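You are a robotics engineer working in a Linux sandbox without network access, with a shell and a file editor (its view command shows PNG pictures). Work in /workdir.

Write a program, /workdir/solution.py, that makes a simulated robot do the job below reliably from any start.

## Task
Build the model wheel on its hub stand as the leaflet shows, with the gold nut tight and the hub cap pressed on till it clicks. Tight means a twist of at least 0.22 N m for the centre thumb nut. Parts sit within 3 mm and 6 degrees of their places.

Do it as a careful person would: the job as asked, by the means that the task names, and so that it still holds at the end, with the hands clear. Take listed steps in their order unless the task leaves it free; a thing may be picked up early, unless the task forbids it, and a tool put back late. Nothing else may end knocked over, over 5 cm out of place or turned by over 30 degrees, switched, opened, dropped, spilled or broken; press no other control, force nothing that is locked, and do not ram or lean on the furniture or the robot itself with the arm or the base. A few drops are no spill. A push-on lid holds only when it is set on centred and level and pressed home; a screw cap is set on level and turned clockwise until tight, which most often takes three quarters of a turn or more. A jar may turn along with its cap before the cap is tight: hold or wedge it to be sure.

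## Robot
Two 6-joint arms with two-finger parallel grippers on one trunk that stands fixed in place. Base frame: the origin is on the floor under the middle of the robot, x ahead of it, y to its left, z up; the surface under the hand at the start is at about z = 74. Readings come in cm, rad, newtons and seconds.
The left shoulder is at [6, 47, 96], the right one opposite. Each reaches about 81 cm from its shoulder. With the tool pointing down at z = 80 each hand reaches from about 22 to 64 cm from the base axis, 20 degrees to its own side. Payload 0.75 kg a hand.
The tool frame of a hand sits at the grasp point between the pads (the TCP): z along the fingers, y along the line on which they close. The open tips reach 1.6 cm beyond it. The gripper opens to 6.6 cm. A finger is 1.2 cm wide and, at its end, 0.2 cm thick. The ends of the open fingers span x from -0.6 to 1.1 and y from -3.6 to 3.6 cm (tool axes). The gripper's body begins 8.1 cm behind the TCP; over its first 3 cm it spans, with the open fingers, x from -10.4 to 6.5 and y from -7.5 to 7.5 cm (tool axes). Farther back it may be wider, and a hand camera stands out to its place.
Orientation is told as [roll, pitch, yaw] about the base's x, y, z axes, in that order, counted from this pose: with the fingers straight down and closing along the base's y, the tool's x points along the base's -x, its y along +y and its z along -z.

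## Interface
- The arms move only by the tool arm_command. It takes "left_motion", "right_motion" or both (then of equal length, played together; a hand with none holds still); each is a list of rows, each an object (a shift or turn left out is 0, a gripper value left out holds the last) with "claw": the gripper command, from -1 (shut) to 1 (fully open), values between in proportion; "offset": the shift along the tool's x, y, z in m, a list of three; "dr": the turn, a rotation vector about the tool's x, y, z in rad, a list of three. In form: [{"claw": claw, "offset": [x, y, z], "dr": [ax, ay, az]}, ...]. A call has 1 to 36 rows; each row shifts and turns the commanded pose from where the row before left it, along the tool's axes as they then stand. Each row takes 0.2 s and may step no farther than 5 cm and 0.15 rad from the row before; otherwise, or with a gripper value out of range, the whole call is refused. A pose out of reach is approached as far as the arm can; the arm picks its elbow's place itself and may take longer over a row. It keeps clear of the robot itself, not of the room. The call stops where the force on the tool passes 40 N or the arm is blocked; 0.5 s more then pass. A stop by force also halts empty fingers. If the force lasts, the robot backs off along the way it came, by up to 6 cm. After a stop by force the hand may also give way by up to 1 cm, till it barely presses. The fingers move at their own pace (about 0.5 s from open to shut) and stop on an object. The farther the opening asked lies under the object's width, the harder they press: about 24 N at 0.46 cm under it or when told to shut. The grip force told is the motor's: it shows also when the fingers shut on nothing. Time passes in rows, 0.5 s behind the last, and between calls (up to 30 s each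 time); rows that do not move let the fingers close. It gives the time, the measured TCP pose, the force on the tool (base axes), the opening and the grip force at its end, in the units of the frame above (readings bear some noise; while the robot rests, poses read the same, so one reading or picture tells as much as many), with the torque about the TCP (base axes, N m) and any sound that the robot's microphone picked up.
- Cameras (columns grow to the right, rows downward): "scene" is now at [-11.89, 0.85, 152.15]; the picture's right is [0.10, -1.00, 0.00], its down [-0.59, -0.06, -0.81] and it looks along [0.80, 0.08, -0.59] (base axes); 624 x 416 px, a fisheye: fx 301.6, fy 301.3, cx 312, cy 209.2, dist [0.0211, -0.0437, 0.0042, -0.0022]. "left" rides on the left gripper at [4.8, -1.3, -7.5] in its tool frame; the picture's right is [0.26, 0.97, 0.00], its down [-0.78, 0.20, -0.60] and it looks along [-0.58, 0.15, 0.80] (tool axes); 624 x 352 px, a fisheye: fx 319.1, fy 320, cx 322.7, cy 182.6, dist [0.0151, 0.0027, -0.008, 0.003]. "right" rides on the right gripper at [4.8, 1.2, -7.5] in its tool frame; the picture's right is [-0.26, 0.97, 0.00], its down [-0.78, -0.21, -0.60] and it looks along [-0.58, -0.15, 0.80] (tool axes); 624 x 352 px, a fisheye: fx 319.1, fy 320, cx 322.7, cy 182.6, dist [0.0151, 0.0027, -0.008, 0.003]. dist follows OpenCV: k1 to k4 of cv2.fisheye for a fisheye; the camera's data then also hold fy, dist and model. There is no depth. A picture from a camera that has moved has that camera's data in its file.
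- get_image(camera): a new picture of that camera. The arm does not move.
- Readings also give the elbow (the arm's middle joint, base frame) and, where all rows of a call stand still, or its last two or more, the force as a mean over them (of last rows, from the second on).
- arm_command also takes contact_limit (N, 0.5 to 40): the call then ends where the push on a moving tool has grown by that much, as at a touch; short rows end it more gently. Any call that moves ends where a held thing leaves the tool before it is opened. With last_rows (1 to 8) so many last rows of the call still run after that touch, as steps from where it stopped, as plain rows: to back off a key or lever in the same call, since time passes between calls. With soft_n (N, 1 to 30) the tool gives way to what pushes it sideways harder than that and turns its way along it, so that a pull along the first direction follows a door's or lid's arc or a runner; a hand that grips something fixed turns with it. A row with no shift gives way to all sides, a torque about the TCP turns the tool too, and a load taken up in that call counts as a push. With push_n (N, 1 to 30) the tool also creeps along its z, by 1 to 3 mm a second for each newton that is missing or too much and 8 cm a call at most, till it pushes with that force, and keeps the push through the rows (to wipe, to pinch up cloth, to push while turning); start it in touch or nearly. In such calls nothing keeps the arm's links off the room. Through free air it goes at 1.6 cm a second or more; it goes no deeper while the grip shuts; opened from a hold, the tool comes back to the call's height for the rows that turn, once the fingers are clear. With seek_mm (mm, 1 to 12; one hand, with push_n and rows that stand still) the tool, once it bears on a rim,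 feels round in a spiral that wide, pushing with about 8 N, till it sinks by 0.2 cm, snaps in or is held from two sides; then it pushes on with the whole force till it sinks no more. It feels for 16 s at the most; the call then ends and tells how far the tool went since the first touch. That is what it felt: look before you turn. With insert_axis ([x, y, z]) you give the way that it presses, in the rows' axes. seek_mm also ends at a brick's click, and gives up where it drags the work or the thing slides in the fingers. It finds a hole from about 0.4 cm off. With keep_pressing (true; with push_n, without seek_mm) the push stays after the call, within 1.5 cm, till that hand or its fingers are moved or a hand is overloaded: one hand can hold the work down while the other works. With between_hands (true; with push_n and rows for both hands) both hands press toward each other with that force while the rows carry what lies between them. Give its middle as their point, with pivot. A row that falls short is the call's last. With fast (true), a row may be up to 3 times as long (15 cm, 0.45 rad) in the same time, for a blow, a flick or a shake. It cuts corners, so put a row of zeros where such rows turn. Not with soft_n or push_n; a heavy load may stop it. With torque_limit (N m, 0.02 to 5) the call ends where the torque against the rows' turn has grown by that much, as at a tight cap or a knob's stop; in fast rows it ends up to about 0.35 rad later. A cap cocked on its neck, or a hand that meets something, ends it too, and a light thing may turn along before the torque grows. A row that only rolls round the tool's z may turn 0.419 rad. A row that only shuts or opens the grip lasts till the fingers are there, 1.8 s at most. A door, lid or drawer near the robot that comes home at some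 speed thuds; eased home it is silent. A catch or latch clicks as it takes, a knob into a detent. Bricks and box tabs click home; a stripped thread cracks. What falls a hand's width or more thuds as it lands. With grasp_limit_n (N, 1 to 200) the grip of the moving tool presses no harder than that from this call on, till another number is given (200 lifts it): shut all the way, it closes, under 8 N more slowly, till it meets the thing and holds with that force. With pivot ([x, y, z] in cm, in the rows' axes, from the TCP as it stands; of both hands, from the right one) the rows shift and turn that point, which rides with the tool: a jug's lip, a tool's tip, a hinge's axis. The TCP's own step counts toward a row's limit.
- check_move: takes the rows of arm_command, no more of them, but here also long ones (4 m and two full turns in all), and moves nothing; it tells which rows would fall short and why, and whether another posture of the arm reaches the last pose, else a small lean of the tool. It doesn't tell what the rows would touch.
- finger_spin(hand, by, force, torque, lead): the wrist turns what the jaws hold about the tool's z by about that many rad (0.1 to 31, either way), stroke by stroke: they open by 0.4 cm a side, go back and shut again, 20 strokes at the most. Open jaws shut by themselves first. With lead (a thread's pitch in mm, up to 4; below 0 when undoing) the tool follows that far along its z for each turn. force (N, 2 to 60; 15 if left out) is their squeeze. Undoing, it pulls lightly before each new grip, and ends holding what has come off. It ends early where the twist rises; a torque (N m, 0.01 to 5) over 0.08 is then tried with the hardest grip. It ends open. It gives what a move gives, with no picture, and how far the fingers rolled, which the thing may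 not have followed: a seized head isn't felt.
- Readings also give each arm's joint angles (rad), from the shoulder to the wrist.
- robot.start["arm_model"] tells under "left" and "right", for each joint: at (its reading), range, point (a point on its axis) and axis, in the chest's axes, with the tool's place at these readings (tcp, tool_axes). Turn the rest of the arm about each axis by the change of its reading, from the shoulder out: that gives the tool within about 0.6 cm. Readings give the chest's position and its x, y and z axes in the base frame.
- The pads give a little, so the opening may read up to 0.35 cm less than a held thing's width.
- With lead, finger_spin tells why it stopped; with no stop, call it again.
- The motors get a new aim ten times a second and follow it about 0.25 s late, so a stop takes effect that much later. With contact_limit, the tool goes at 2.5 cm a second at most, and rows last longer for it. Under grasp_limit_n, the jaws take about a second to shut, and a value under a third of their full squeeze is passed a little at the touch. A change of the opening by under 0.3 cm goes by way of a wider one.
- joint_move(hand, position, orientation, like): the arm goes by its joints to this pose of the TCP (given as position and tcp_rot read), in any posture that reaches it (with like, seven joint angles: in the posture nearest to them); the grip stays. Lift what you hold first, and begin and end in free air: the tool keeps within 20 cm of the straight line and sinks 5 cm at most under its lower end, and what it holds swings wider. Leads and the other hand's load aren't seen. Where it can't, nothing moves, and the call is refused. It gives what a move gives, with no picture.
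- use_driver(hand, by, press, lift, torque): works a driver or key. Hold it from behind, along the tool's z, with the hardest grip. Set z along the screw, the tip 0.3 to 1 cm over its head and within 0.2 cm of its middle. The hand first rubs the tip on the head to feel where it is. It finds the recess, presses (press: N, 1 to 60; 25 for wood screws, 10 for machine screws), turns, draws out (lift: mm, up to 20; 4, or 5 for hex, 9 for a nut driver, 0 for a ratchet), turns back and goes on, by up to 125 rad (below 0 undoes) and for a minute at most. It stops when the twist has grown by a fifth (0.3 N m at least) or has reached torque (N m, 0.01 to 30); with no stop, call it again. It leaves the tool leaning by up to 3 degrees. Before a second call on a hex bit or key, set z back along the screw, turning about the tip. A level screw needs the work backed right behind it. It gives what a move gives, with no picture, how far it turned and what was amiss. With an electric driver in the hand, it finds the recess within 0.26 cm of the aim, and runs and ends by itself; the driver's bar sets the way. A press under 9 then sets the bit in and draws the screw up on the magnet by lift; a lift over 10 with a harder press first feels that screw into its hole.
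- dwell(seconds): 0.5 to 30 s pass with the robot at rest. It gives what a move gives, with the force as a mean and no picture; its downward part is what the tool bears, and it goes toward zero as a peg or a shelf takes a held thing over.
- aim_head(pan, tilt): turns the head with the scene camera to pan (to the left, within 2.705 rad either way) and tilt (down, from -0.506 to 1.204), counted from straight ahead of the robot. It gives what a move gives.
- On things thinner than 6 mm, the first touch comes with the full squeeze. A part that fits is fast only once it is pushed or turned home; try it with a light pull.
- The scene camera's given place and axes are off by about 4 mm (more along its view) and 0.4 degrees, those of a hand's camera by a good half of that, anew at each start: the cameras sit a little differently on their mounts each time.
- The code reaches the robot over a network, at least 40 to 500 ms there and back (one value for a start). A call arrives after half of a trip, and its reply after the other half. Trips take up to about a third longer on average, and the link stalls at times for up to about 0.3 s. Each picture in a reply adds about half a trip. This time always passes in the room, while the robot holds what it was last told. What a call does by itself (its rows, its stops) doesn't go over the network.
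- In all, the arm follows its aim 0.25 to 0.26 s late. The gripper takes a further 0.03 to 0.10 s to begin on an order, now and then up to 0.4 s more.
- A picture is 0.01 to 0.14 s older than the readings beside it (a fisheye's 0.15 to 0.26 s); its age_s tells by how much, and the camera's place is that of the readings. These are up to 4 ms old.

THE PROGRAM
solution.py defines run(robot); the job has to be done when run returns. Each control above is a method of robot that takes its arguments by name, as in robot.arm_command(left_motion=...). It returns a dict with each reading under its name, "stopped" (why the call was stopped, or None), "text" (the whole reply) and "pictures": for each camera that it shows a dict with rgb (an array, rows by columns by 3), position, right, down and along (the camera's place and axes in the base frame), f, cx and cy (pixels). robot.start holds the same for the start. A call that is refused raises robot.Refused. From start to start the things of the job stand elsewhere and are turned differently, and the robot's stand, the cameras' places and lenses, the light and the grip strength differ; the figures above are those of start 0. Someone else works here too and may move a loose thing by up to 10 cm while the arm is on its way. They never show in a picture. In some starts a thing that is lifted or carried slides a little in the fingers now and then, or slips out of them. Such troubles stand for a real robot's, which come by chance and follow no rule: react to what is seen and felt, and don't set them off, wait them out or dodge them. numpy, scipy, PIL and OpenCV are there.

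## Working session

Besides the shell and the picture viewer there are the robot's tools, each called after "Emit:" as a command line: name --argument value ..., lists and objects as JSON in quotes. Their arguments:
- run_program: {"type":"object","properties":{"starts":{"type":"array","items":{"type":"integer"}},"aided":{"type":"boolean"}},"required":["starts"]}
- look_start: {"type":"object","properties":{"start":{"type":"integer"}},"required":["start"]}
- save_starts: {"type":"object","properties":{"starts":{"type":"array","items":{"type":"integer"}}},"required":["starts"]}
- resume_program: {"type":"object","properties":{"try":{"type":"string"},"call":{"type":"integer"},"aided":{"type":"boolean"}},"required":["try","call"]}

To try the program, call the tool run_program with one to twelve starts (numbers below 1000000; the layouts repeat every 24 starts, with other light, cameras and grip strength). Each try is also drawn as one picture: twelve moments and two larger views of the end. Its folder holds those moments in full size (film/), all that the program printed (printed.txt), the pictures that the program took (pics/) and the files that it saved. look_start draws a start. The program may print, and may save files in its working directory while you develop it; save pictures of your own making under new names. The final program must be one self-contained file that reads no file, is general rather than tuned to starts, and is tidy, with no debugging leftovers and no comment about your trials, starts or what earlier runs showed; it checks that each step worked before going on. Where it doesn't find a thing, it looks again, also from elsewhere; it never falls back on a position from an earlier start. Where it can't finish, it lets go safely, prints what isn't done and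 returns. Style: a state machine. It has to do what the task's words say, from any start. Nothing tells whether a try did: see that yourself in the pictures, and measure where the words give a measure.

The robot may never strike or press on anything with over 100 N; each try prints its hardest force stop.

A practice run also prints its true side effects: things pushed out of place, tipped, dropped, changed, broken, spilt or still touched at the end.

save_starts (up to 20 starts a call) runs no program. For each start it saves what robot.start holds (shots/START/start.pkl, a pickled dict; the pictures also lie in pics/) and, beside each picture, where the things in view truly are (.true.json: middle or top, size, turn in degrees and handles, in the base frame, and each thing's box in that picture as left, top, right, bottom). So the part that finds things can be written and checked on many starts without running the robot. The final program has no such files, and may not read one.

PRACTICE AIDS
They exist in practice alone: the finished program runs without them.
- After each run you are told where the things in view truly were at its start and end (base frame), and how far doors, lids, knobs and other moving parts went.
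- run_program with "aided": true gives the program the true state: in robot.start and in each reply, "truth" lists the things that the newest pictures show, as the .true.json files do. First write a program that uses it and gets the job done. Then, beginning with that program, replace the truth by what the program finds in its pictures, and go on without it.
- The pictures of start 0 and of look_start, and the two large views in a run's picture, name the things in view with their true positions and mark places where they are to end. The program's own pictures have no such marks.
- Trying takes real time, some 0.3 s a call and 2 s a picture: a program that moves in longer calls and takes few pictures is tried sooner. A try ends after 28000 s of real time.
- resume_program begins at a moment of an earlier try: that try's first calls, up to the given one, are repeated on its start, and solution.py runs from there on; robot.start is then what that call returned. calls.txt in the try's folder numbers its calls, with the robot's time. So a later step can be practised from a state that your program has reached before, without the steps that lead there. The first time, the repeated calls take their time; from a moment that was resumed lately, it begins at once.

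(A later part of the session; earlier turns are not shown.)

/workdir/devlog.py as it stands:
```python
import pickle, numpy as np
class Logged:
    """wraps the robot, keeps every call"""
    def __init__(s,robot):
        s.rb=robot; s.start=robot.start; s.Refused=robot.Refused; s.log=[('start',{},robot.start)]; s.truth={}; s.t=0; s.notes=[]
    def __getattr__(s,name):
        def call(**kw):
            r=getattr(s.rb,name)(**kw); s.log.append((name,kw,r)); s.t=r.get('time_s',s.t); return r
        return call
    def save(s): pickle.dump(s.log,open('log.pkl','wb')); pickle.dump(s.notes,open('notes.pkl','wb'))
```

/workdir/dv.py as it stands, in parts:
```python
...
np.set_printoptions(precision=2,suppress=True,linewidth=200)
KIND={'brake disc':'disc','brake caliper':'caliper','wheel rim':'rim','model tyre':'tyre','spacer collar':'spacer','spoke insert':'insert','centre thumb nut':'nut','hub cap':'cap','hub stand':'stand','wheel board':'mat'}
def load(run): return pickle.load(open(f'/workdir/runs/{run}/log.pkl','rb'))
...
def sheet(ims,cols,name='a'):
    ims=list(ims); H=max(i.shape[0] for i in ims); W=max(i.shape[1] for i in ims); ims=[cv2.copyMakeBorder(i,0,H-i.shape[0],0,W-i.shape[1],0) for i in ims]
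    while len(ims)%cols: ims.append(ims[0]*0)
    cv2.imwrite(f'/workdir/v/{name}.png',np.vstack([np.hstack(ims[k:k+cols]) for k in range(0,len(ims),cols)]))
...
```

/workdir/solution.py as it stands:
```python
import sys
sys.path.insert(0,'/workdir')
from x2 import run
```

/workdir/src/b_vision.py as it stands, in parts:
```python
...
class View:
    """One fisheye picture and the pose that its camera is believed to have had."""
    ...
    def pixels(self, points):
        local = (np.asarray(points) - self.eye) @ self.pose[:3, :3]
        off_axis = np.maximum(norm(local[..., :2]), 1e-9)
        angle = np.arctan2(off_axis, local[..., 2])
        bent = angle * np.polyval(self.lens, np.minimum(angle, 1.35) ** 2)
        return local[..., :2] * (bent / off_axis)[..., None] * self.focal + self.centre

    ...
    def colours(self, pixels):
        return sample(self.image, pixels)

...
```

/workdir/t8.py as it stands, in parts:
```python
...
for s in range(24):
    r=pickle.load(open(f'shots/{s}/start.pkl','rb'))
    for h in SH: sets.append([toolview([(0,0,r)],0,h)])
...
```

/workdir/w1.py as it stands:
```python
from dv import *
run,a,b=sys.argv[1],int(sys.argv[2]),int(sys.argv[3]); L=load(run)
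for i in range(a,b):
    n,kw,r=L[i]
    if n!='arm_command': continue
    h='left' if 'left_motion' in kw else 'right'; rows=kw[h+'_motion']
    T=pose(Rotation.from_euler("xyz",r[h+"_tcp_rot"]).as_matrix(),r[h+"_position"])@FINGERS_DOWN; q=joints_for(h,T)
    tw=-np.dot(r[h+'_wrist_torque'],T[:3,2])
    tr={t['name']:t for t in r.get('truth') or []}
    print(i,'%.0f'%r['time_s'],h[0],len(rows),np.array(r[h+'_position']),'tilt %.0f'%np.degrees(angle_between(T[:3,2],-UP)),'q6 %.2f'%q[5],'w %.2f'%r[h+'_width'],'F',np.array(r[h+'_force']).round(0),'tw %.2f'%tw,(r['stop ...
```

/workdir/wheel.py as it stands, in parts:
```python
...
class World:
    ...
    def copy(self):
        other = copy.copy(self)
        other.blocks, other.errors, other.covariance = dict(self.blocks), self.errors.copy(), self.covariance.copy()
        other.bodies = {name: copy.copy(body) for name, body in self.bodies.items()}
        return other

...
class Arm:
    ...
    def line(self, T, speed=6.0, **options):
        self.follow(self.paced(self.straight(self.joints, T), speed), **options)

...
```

View /workdir/v/a.png

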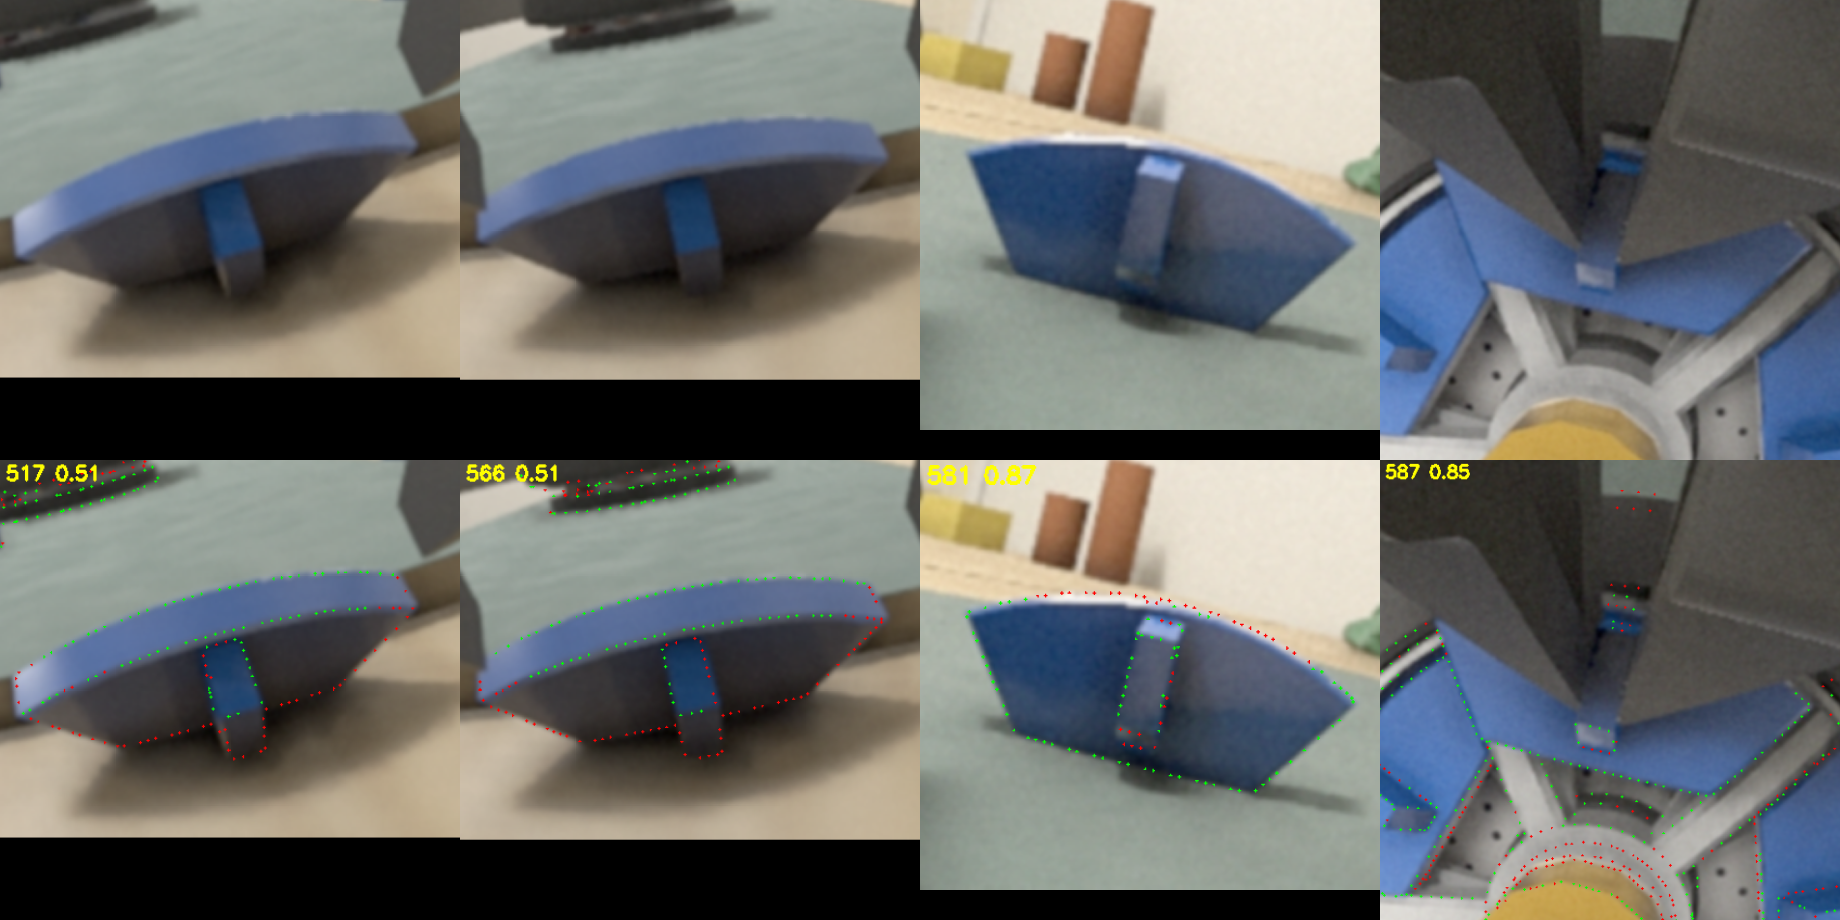

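```bash
cd /workdir && python3 w1.py 010_start11 514 526; python3 w1.py 010_start11 606 632; python3 - <<'E'
from dv import *
L=load('010_start11')
for i in (515,519,522,607): r=L[i][2]; print(i,r['right_elbow'],r['right_joint angles'],r['right_tcp_rot'])
V=[L[i][2]['pictures']['scene']['rgb'] for i in range(1,len(L)) if L[i][0]=='get_image' and 'scene' in L[i][2]['pictures']]
f=cv2.imread('runs/010_start11/film.png'); print(f.shape)
import glob; F=sorted(glob.glob('runs/010_start11/film/*')); print(F)
sheet([cv2.resize(V[0][:,:,::-1],None,fx=1.4,fy=1.4),cv2.resize(cv2.imread(F[10]),(874,582))],2)
E
```

```text
515 919 r 18 [ 52.26 -51.61  81.51] tilt 50 q6 -2.04 w 6.60 F [ 9. -5. -2.] tw 0.05 stopped in row 16 (right hand): the arm   
516 921 r 5 [ 52.74 -50.72  78.82] tilt 54 q6 -2.30 w 6.60 F [-10.   7.   4.] tw -0.02   
518 923 r 5 [ 53.08 -50.7   77.15] tilt 54 q6 -2.34 w 2.42 F [2. 2. 4.] tw -0.03   
519 925 r 6 [ 52.86 -50.69  76.23] tilt 54 q6 -2.36 w 2.38 F [ 4. -6.  8.] tw 0.00   
520 926 r 1 [ 52.86 -50.69  76.22] tilt 54 q6 -2.36 w 2.38 F [ 3. -6.  9.] tw 0.03   
521 928 r 6 [ 52.21 -50.4   77.18] tilt 56 q6 -2.34 w 2.42 F [-10.  11.  -6.] tw 0.02   
522 929 r 18 [ 51.19 -50.72  77.17] tilt 54 q6 -2.18 w 6.60 F [-7.  3.  4.] tw 0.01 stopped in row 4 (right hand): the force  
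523 930 r 1 [ 51.26 -50.67  77.1 ] tilt 54 q6 -2.18 w 6.60 F [-8.  3.  3.] tw 0.00   
524 932 r 6 [ 51.65 -50.64  78.55] tilt 55 q6 -2.16 w 6.60 F [-8.  8. -2.] tw 0.02   
525 933 r 17 [ 51.11 -51.32  80.78] tilt 52 q6 -2.01 w 6.60 F [-10.   3.   3.] tw -0.00 stopped in row 4 (right hand): the arm w  
607 1075 r 27 [ 53.67 -50.2   81.47] tilt 58 q6 -2.25 w 6.60 F [ 3. -0. -2.] tw 0.01 stopped in row 26 (right hand): the arm   
608 1077 r 4 [ 53.94 -49.88  78.74] tilt 60 q6 -2.33 w 6.60 F [-10.   7.   5.] tw -0.04   
610 1078 r 1 [ 53.95 -49.88  78.72] tilt 60 q6 -2.33 w 6.60 F [-10.   7.   5.] tw 0.03   
611 1080 r 6 [ 54.02 -49.84  79.15] tilt 61 q6 -2.30 w 6.60 F [-4.  1.  0.] tw -0.01 stopped in row 5 (right hand): the arm w  
612 1081 r 1 [ 54.02 -49.83  79.15] tilt 61 q6 -2.30 w 6.60 F [-4.  2.  1.] tw -0.00   
613 1082 r 6 [ 54.67 -50.02  80.07] tilt 61 q6 -2.25 w 6.60 F [-16.  10.   3.] tw 0.04   
614 1084 r 12 [ 53.47 -50.85  79.62] tilt 59 q6 -2.19 w 6.60 F [-8.  3.  1.] tw -0.02 stopped in row 4 (right hand): the force  
615 1085 r 1 [ 53.55 -50.79  79.75] tilt 59 q6 -2.19 w 6.60 F [-8.  3.  1.] tw 0.01   
616 1086 r 6 [ 54.56 -50.96  81.25] tilt 60 q6 -2.11 w 6.60 F [-18.   9.   3.] tw 0.02   
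617 1088 r 11 [ 54.66 -51.91  81.52] tilt 55 q6 -2.07 w 6.60 F [-14.   5.   2.] tw -0.04 stopped in row 4 (right hand): the arm w  
618 1090 r 10 [ 54.27 -52.42  85.77] tilt 17 q6 -1.68 w 6.60 F [16. -2. -2.] tw 0.04   
620 1094 r 10 [ 48.89 -50.41  86.22] tilt 2 q6 -0.85 w 6.60 F [10. -1. -1.] tw 0.02   
622 1099 r 14 [ 53.63 -51.09  79.49] tilt 54 q6 -2.23 w 6.60 F [ 5. -1. -2.] tw 0.01 stopped in row 14 (right hand): the arm   
623 1101 r 4 [ 53.81 -50.89  78.56] tilt 55 q6 -2.26 w 6.60 F [-11.   7.   4.] tw -0.05   
625 1102 r 1 [ 53.84 -50.88  78.52] tilt 55 q6 -2.26 w 6.60 F [-12.   6.   3.] tw -0.02   
626 1104 r 6 [ 54.38 -50.91  79.68] tilt 56 q6 -2.22 w 6.60 F [-18.  11.   2.] tw 0.04   
627 1105 r 11 [ 53.1  -51.71  79.08] tilt 54 q6 -2.15 w 6.60 F [-6.  3.  1.] tw -0.02 stopped in row 4 (right hand): the force  
628 1106 r 1 [ 53.16 -51.67  79.12] tilt 54 q6 -2.15 w 6.60 F [-9.  3.  2.] tw -0.01   
629 1108 r 6 [ 54.38 -51.84  80.63] tilt 55 q6 -2.09 w 6.60 F [-18.  10.   3.] tw 0.01   
630 1109 r 11 [ 54.22 -52.12  81.41] tilt 54 q6 -2.08 w 6.60 F [-14.   6.   1.] tw -0.05 stopped in row 3 (right hand): the arm w  
631 1113 r 19 [ 32.81 -47.15 107.67] tilt 3 q6 -0.03 w 6.60 F [ 5. -0.  3.] tw -0.03   
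515 [30.29, -57.2, 111.51] [-0.398, 0.843, 0.0, 1.333, 0.761, 1.473, -2.042] [0.293, -0.828, 1.232]
519 [32.01, -58.11, 107.7] [-0.403, 0.983, 0.0, 1.309, 0.862, 1.419, -2.356] [0.012, -0.949, 1.546]
522 [31.9, -57.89, 108.1] [-0.398, 0.969, 0.0, 1.299, 0.787, 1.503, -2.182] [0.305, -0.913, 1.309]
607 [32.81, -57.29, 106.38] [-0.368, 1.028, 0.0, 1.045, 0.801, 1.733, -2.248] [0.101, -1.016, 1.672]
(1000, 1280, 3)
['runs/010_start11/film/00_0s.png', 'runs/010_start11/film/01_35s.png', 'runs/010_start11/film/02_76s.png', 'runs/010_start11/film/03_132s.png', 'runs/010_start11/film/04_188s.png', 'runs/010_start11/film/05_270s.png', 'runs/010_start11/film/06_369s.png', 'runs/010_start11/film/07_512s.png', 'runs/010_start11/film/08_669s.png', 'runs/010_start11/film/09_827s.png', 'runs/010_start11/film/10_962s.png', 'runs/010_start11/film/11_1113s.png']
```

View /workdir/v/a.png

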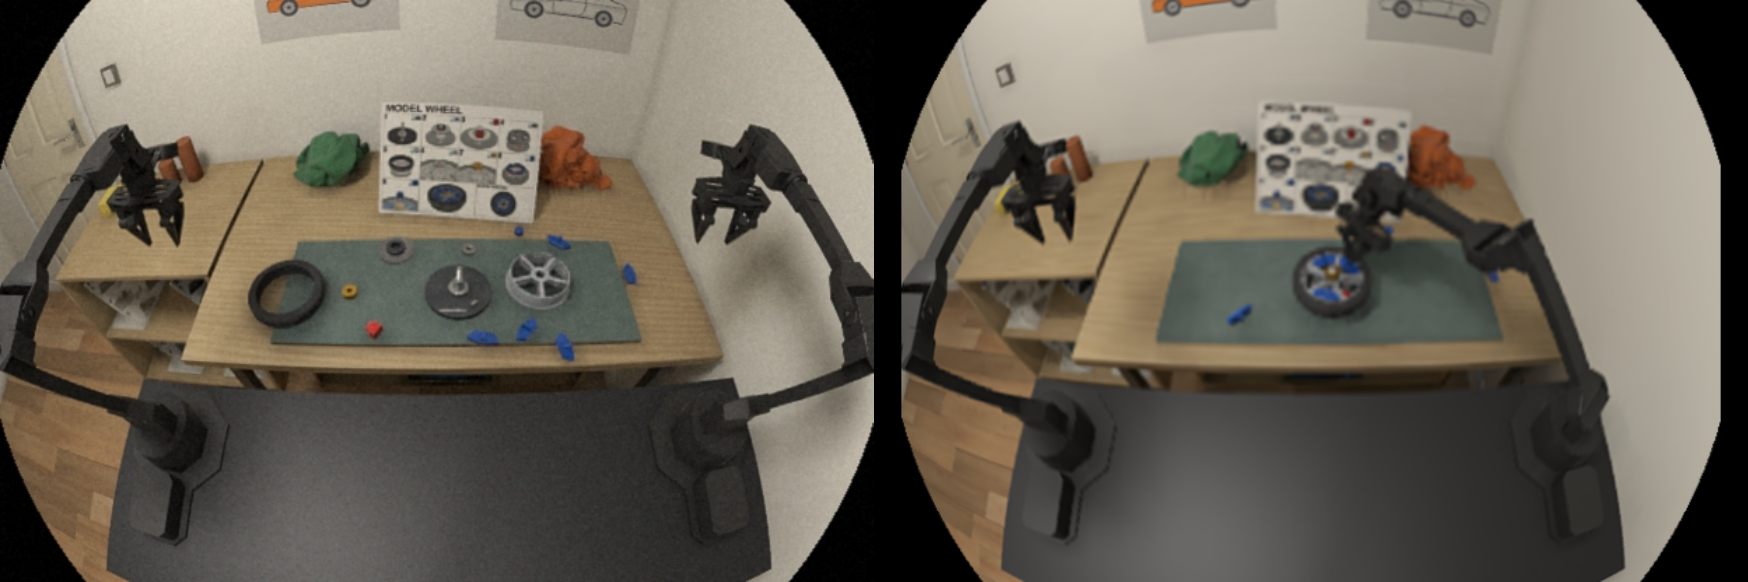

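```bash
cd /workdir && cat > w11.py <<'E'
from dv import *
ims=[]
for s in range(24):
    st=pickle.load(open(f'shots/{s}/start.pkl','rb')); v=View('scene',st['pictures']['scene'],None)
    import json,glob
    tr=json.load(open(glob.glob(f'shots/{s}/**/*scene.true.json',recursive=True)[0])); tr=tr if isinstance(tr,list) else list(tr.values())[0]
    m=[t for t in tr if t['name']=='wheel board'][0]['centre']
    g=np.stack(np.meshgrid(np.arange(110,15,-0.6),np.arange(95,-95,-0.6),[74.0],indexing='ij'),-1)[:,:,0]
    im=v.colours(v.pixels(g))[:,:,::-1].astype(np.uint8).copy()
    for y,c in ((m[1]+65,(0,0,255)),(m[1]-65,(0,0,255)),(70,(255,0,0)),(-70,(255,0,0))): cv2.line(im,(int((95-y)/0.6),0),(int((95-y)/0.6),25),c); cv2.line(im,(int((95-y)/0.6),135),(int((95-y)/0.6),160),c)
    cv2.putText(im,'%d %.1f %.1f'%(s,m[0],m[1]),(100,150),0,0.45,(0,255,255),1); ims.append(im)
sheet(ims,6)
E
ls shots | head -30 | tr '\n' ' '; python3 w11.py
```

```text
0 1 10 11 12 13 14 15 16 17 18 19 2 20 21 22 23 3 4 5 6 7 8 9 Traceback (most recent call last):
  File "/workdir/w11.py", line 7, in <module>
    m=[t for t in tr if t['name']=='wheel board'][0]['centre']
                  ^^
TypeError: 'float' object is not iterable
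```

View /workdir/v/a.png

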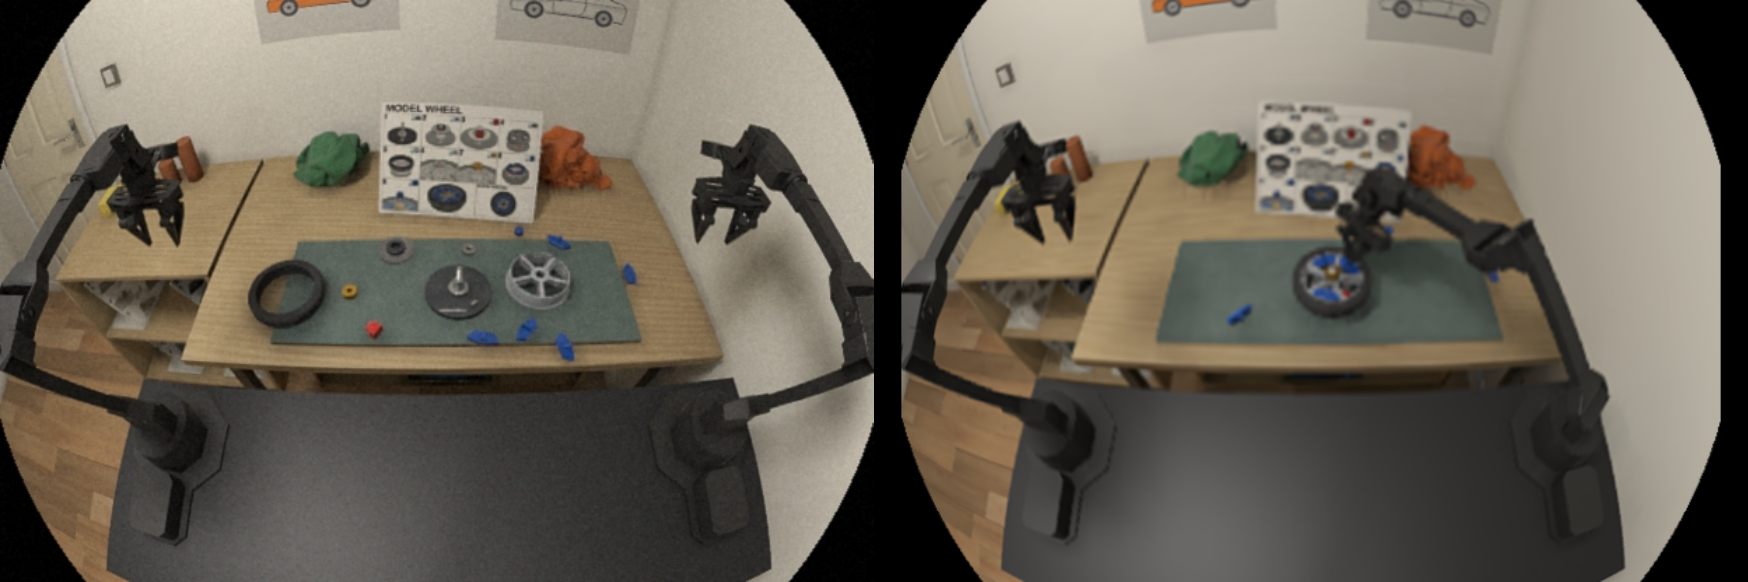

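```bash
cd /workdir && ls && wc -l src/*.py && cat build.sh && cat dev.py
```

```text
__pycache__
b1.py
b2.py
b3.py
b4.py
b4.sh
b4_010_start6.pkl
b4_010_start8.pkl
b5.py
bench
bench.py
build.sh
d1.py
dev.py
devlog.py
dry.py
dry.txt
dv.py
fingercam.pkl
fit1.pkl
fit2.pkl
fr.pkl
geo.py
lg.sh
lib.py
mask.pkl
mont.py
o1.txt
o2.txt
pics
replay.py
runs
shots
solution.py
src
start0
t1.py
t10.py
t11.py
t12.py
t13.py
t2.py
t3.py
t4.py
t5.py
t6.py
t7.py
t8.py
t9.py
u1.py
u10.py
u11.py
u2.py
u3.py
u4.py
u5.py
u6.py
u7.py
u8.py
u9.py
v
vis.py
w1.py
w10.py
w11.py
w2.py
w3.py
w4.py
w5.pkl
w5.py
w6.py
w7.py
w8.py
w9.py
wheel.py
wheel010.py
wheel_new.py
x1.py
x2.py
   359 src/a_base.py
   240 src/b_vision.py
   241 src/c_world.py
   239 src/d_plan.py
   162 src/e_arm.py
   271 src/f_find.py
   568 src/g_job.py
  2080 total
#!/bin/bash
# joins src/*.py into wheel.py (dev) ; "build.sh final" also makes it solution.py
cd /workdir; first=1; for f in src/[a-z]_*.py; do [ $first = 1 ] || printf '\n\n'; first=0; cat $f; done > wheel.py
if [ "$1" = final ]; then cp wheel.py solution.py; fi
# dev wrapper: logs everything, compares with truth when aided
from dv import *
from devlog import Logged
import wheel, traceback, builtins
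STD=('left_','right_','time_s','chest','head','left joints','right joints','taken','stops so far')
class Dev(Job):
    def __init__(s,rb):
        super().__init__(rb); s.truth=[]; s.f=open('dev.txt','w'); s.said=0
    def p(s,*a): print('%d %.0f'%(len(s.robot.log)-1,s.robot.t),*a,file=s.f,flush=True)
    def extras(s):
        for i in range(s.said,len(s.robot.log)):
            for l in s.robot.log[i][2].get('text','').split('\n'):
                if i and l.strip() and not l.startswith(STD): print('   #%d'%i,l[:170],file=s.f,flush=True)
        s.said=len(s.robot.log)
    def terr(s,name):
        w=s.world
        if name not in w.bodies: return ''
        b=w.bodies[name]; m=w.middle(name); T=w.pose(name); out='%s %s seen %.2f shown %.2f tilt %.0f'%(b.kind,m,b.seen,b.shown,np.degrees(angle_between(T[:3,2],UP)))
        c=[t for t in s.truth if KIND.get(t['name'])==b.kind]
        if c:
            t=min(c,key=lambda t:norm(np.array(t['centre'])-m)); per=b.shape.period
            out+='/%.0f err %s'%(t['tilt'],m-t['centre'])+(' dyaw %.0f'%np.degrees(wrap(np.arctan2(T[1,0],T[0,0])-np.radians(t['yaw']),per)) if per else '')
        return out
    def picture(s,c):
        v=super().picture(c); s.truth=s.robot.log[-1][2].get('truth') or []; s.pend=(len(s.robot.log)-1,c,v); return v
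    def note(s):
        i,c,v=s.pend; w=s.world
        s.robot.notes.append((i,c,v.pose,v.white,b'',w.tool(c) if c in HANDS else None,w.openings.get(c),{n:(b.kind,w.pose(n),b.seen,b.shown) for n,b in w.bodies.items()}))
    def look(s,*a):
        v=super().look(*a); s.note(); s.extras(); x=''
        if s.name in s.world.bodies and s.body.kind in SEATS and s.seat.base in s.world.bodies:
            _,o,an=s.misfit(s.name)
            if norm(o[:2])<1.5: x=' off %s %.0f w %.2f'%(o,np.degrees(an),s.arm.opening)
        s.p('    look',s.terr(s.name)+x); return v
    def add_missing(s,v):
        old=set(s.world.bodies); super().add_missing(v); s.note()
        for n in set(s.world.bodies)-old:
            if len(old)>2: s.p('    new',s.terr(n))
    def resistance(s):
        r=super().resistance(); i=len(s.robot.log)
        if getattr(s,'ri',0)!=i: s.ri=i; s.p('    twist %.2f q6 %.3f'%(r,s.arm.joints[5]))
        return r
    def advance(s,state):
        if state.__name__ in('prepare','screw','fit','search','review') :
            d={k:v for k,v in s.__dict__.items() if k not in('f','robot','pend','planner')}
            for a in s.arms.values(): a.robot=None
            sh={n:b.shape for n,b in s.world.bodies.items()}
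            for b in s.world.bodies.values(): b.shape=None
            s.robot.states.append((len(s.robot.log)-1,state.__name__,pickle.dumps(d)))
            for n,b in s.world.bodies.items(): b.shape=sh[n]
            for a in s.arms.values(): a.robot=s.robot
        t=time.process_time(); nxt=super().advance(state); s.extras(); n=state.__name__; x=''
        if n in('prepare','make_way') and nxt==s.pick:
            P=s.plan; T=s.world.pose(s.name)@P.grasp; x='%s cost %.1f final %d open %.1f tilt %.0f pitch %.0f'%(P.hand,P.cost,P.final,P.opening,np.degrees(angle_between(T[:3,2],-UP)),np.degrees(angle_between(P.grasp[:3,2],-UP)))
        if n=='inspect': x=s.terr(s.name)
        if n=='pick': x='w %.2f'%s.arm.opening
        if n not in('choose',): s.p(n,s.name,x,'cpu %.1f'%(time.process_time()-t))
        return nxt
def restore(job,run,call):
    st=[x for x in pickle.load(open(f'/workdir/runs/{run}/states.pkl','rb')) if x[0]==call][0]
    job.__dict__.update(pickle.loads(st[2])); job.said=0
    for a in job.arms.values(): a.robot=job.robot
    for b in job.world.bodies.values(): b.shape=SHAPES[b.kind]
    if st[1] in('fit','screw'): job.planner=Planner(job.world,job.name,job.open_turns())
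    return getattr(job,st[1])
def run(robot,resume=None):
    rb=Logged(robot); rb.states=[]
    if resume: rb.start=load(resume[0])[0][2]
    job=Dev(rb)
    wheel.print=lambda *a: (job.p('!!',*a),builtins.print(*a) if a[0].startswith(('Not','The')) else None)
    rec=wheel.recognise
    def recognise(w,views,name):
        x=rec(w,views,name); job.p('    rec',x.kind,'%.2f'%x.score,'flat' if x.flat else 'tilt %.0f'%np.degrees(angle_between(x.pose[:3,2],UP))); return x
    wheel.recognise=recognise
    try:
        state=restore(job,*resume) if resume else job.search
        while state: state=job.advance(state)
    except Exception as e: job.p(traceback.format_exc()); print('failed',repr(e))
    finally: rb.save(); pickle.dump(rb.states,open('states.pkl','wb'))
```

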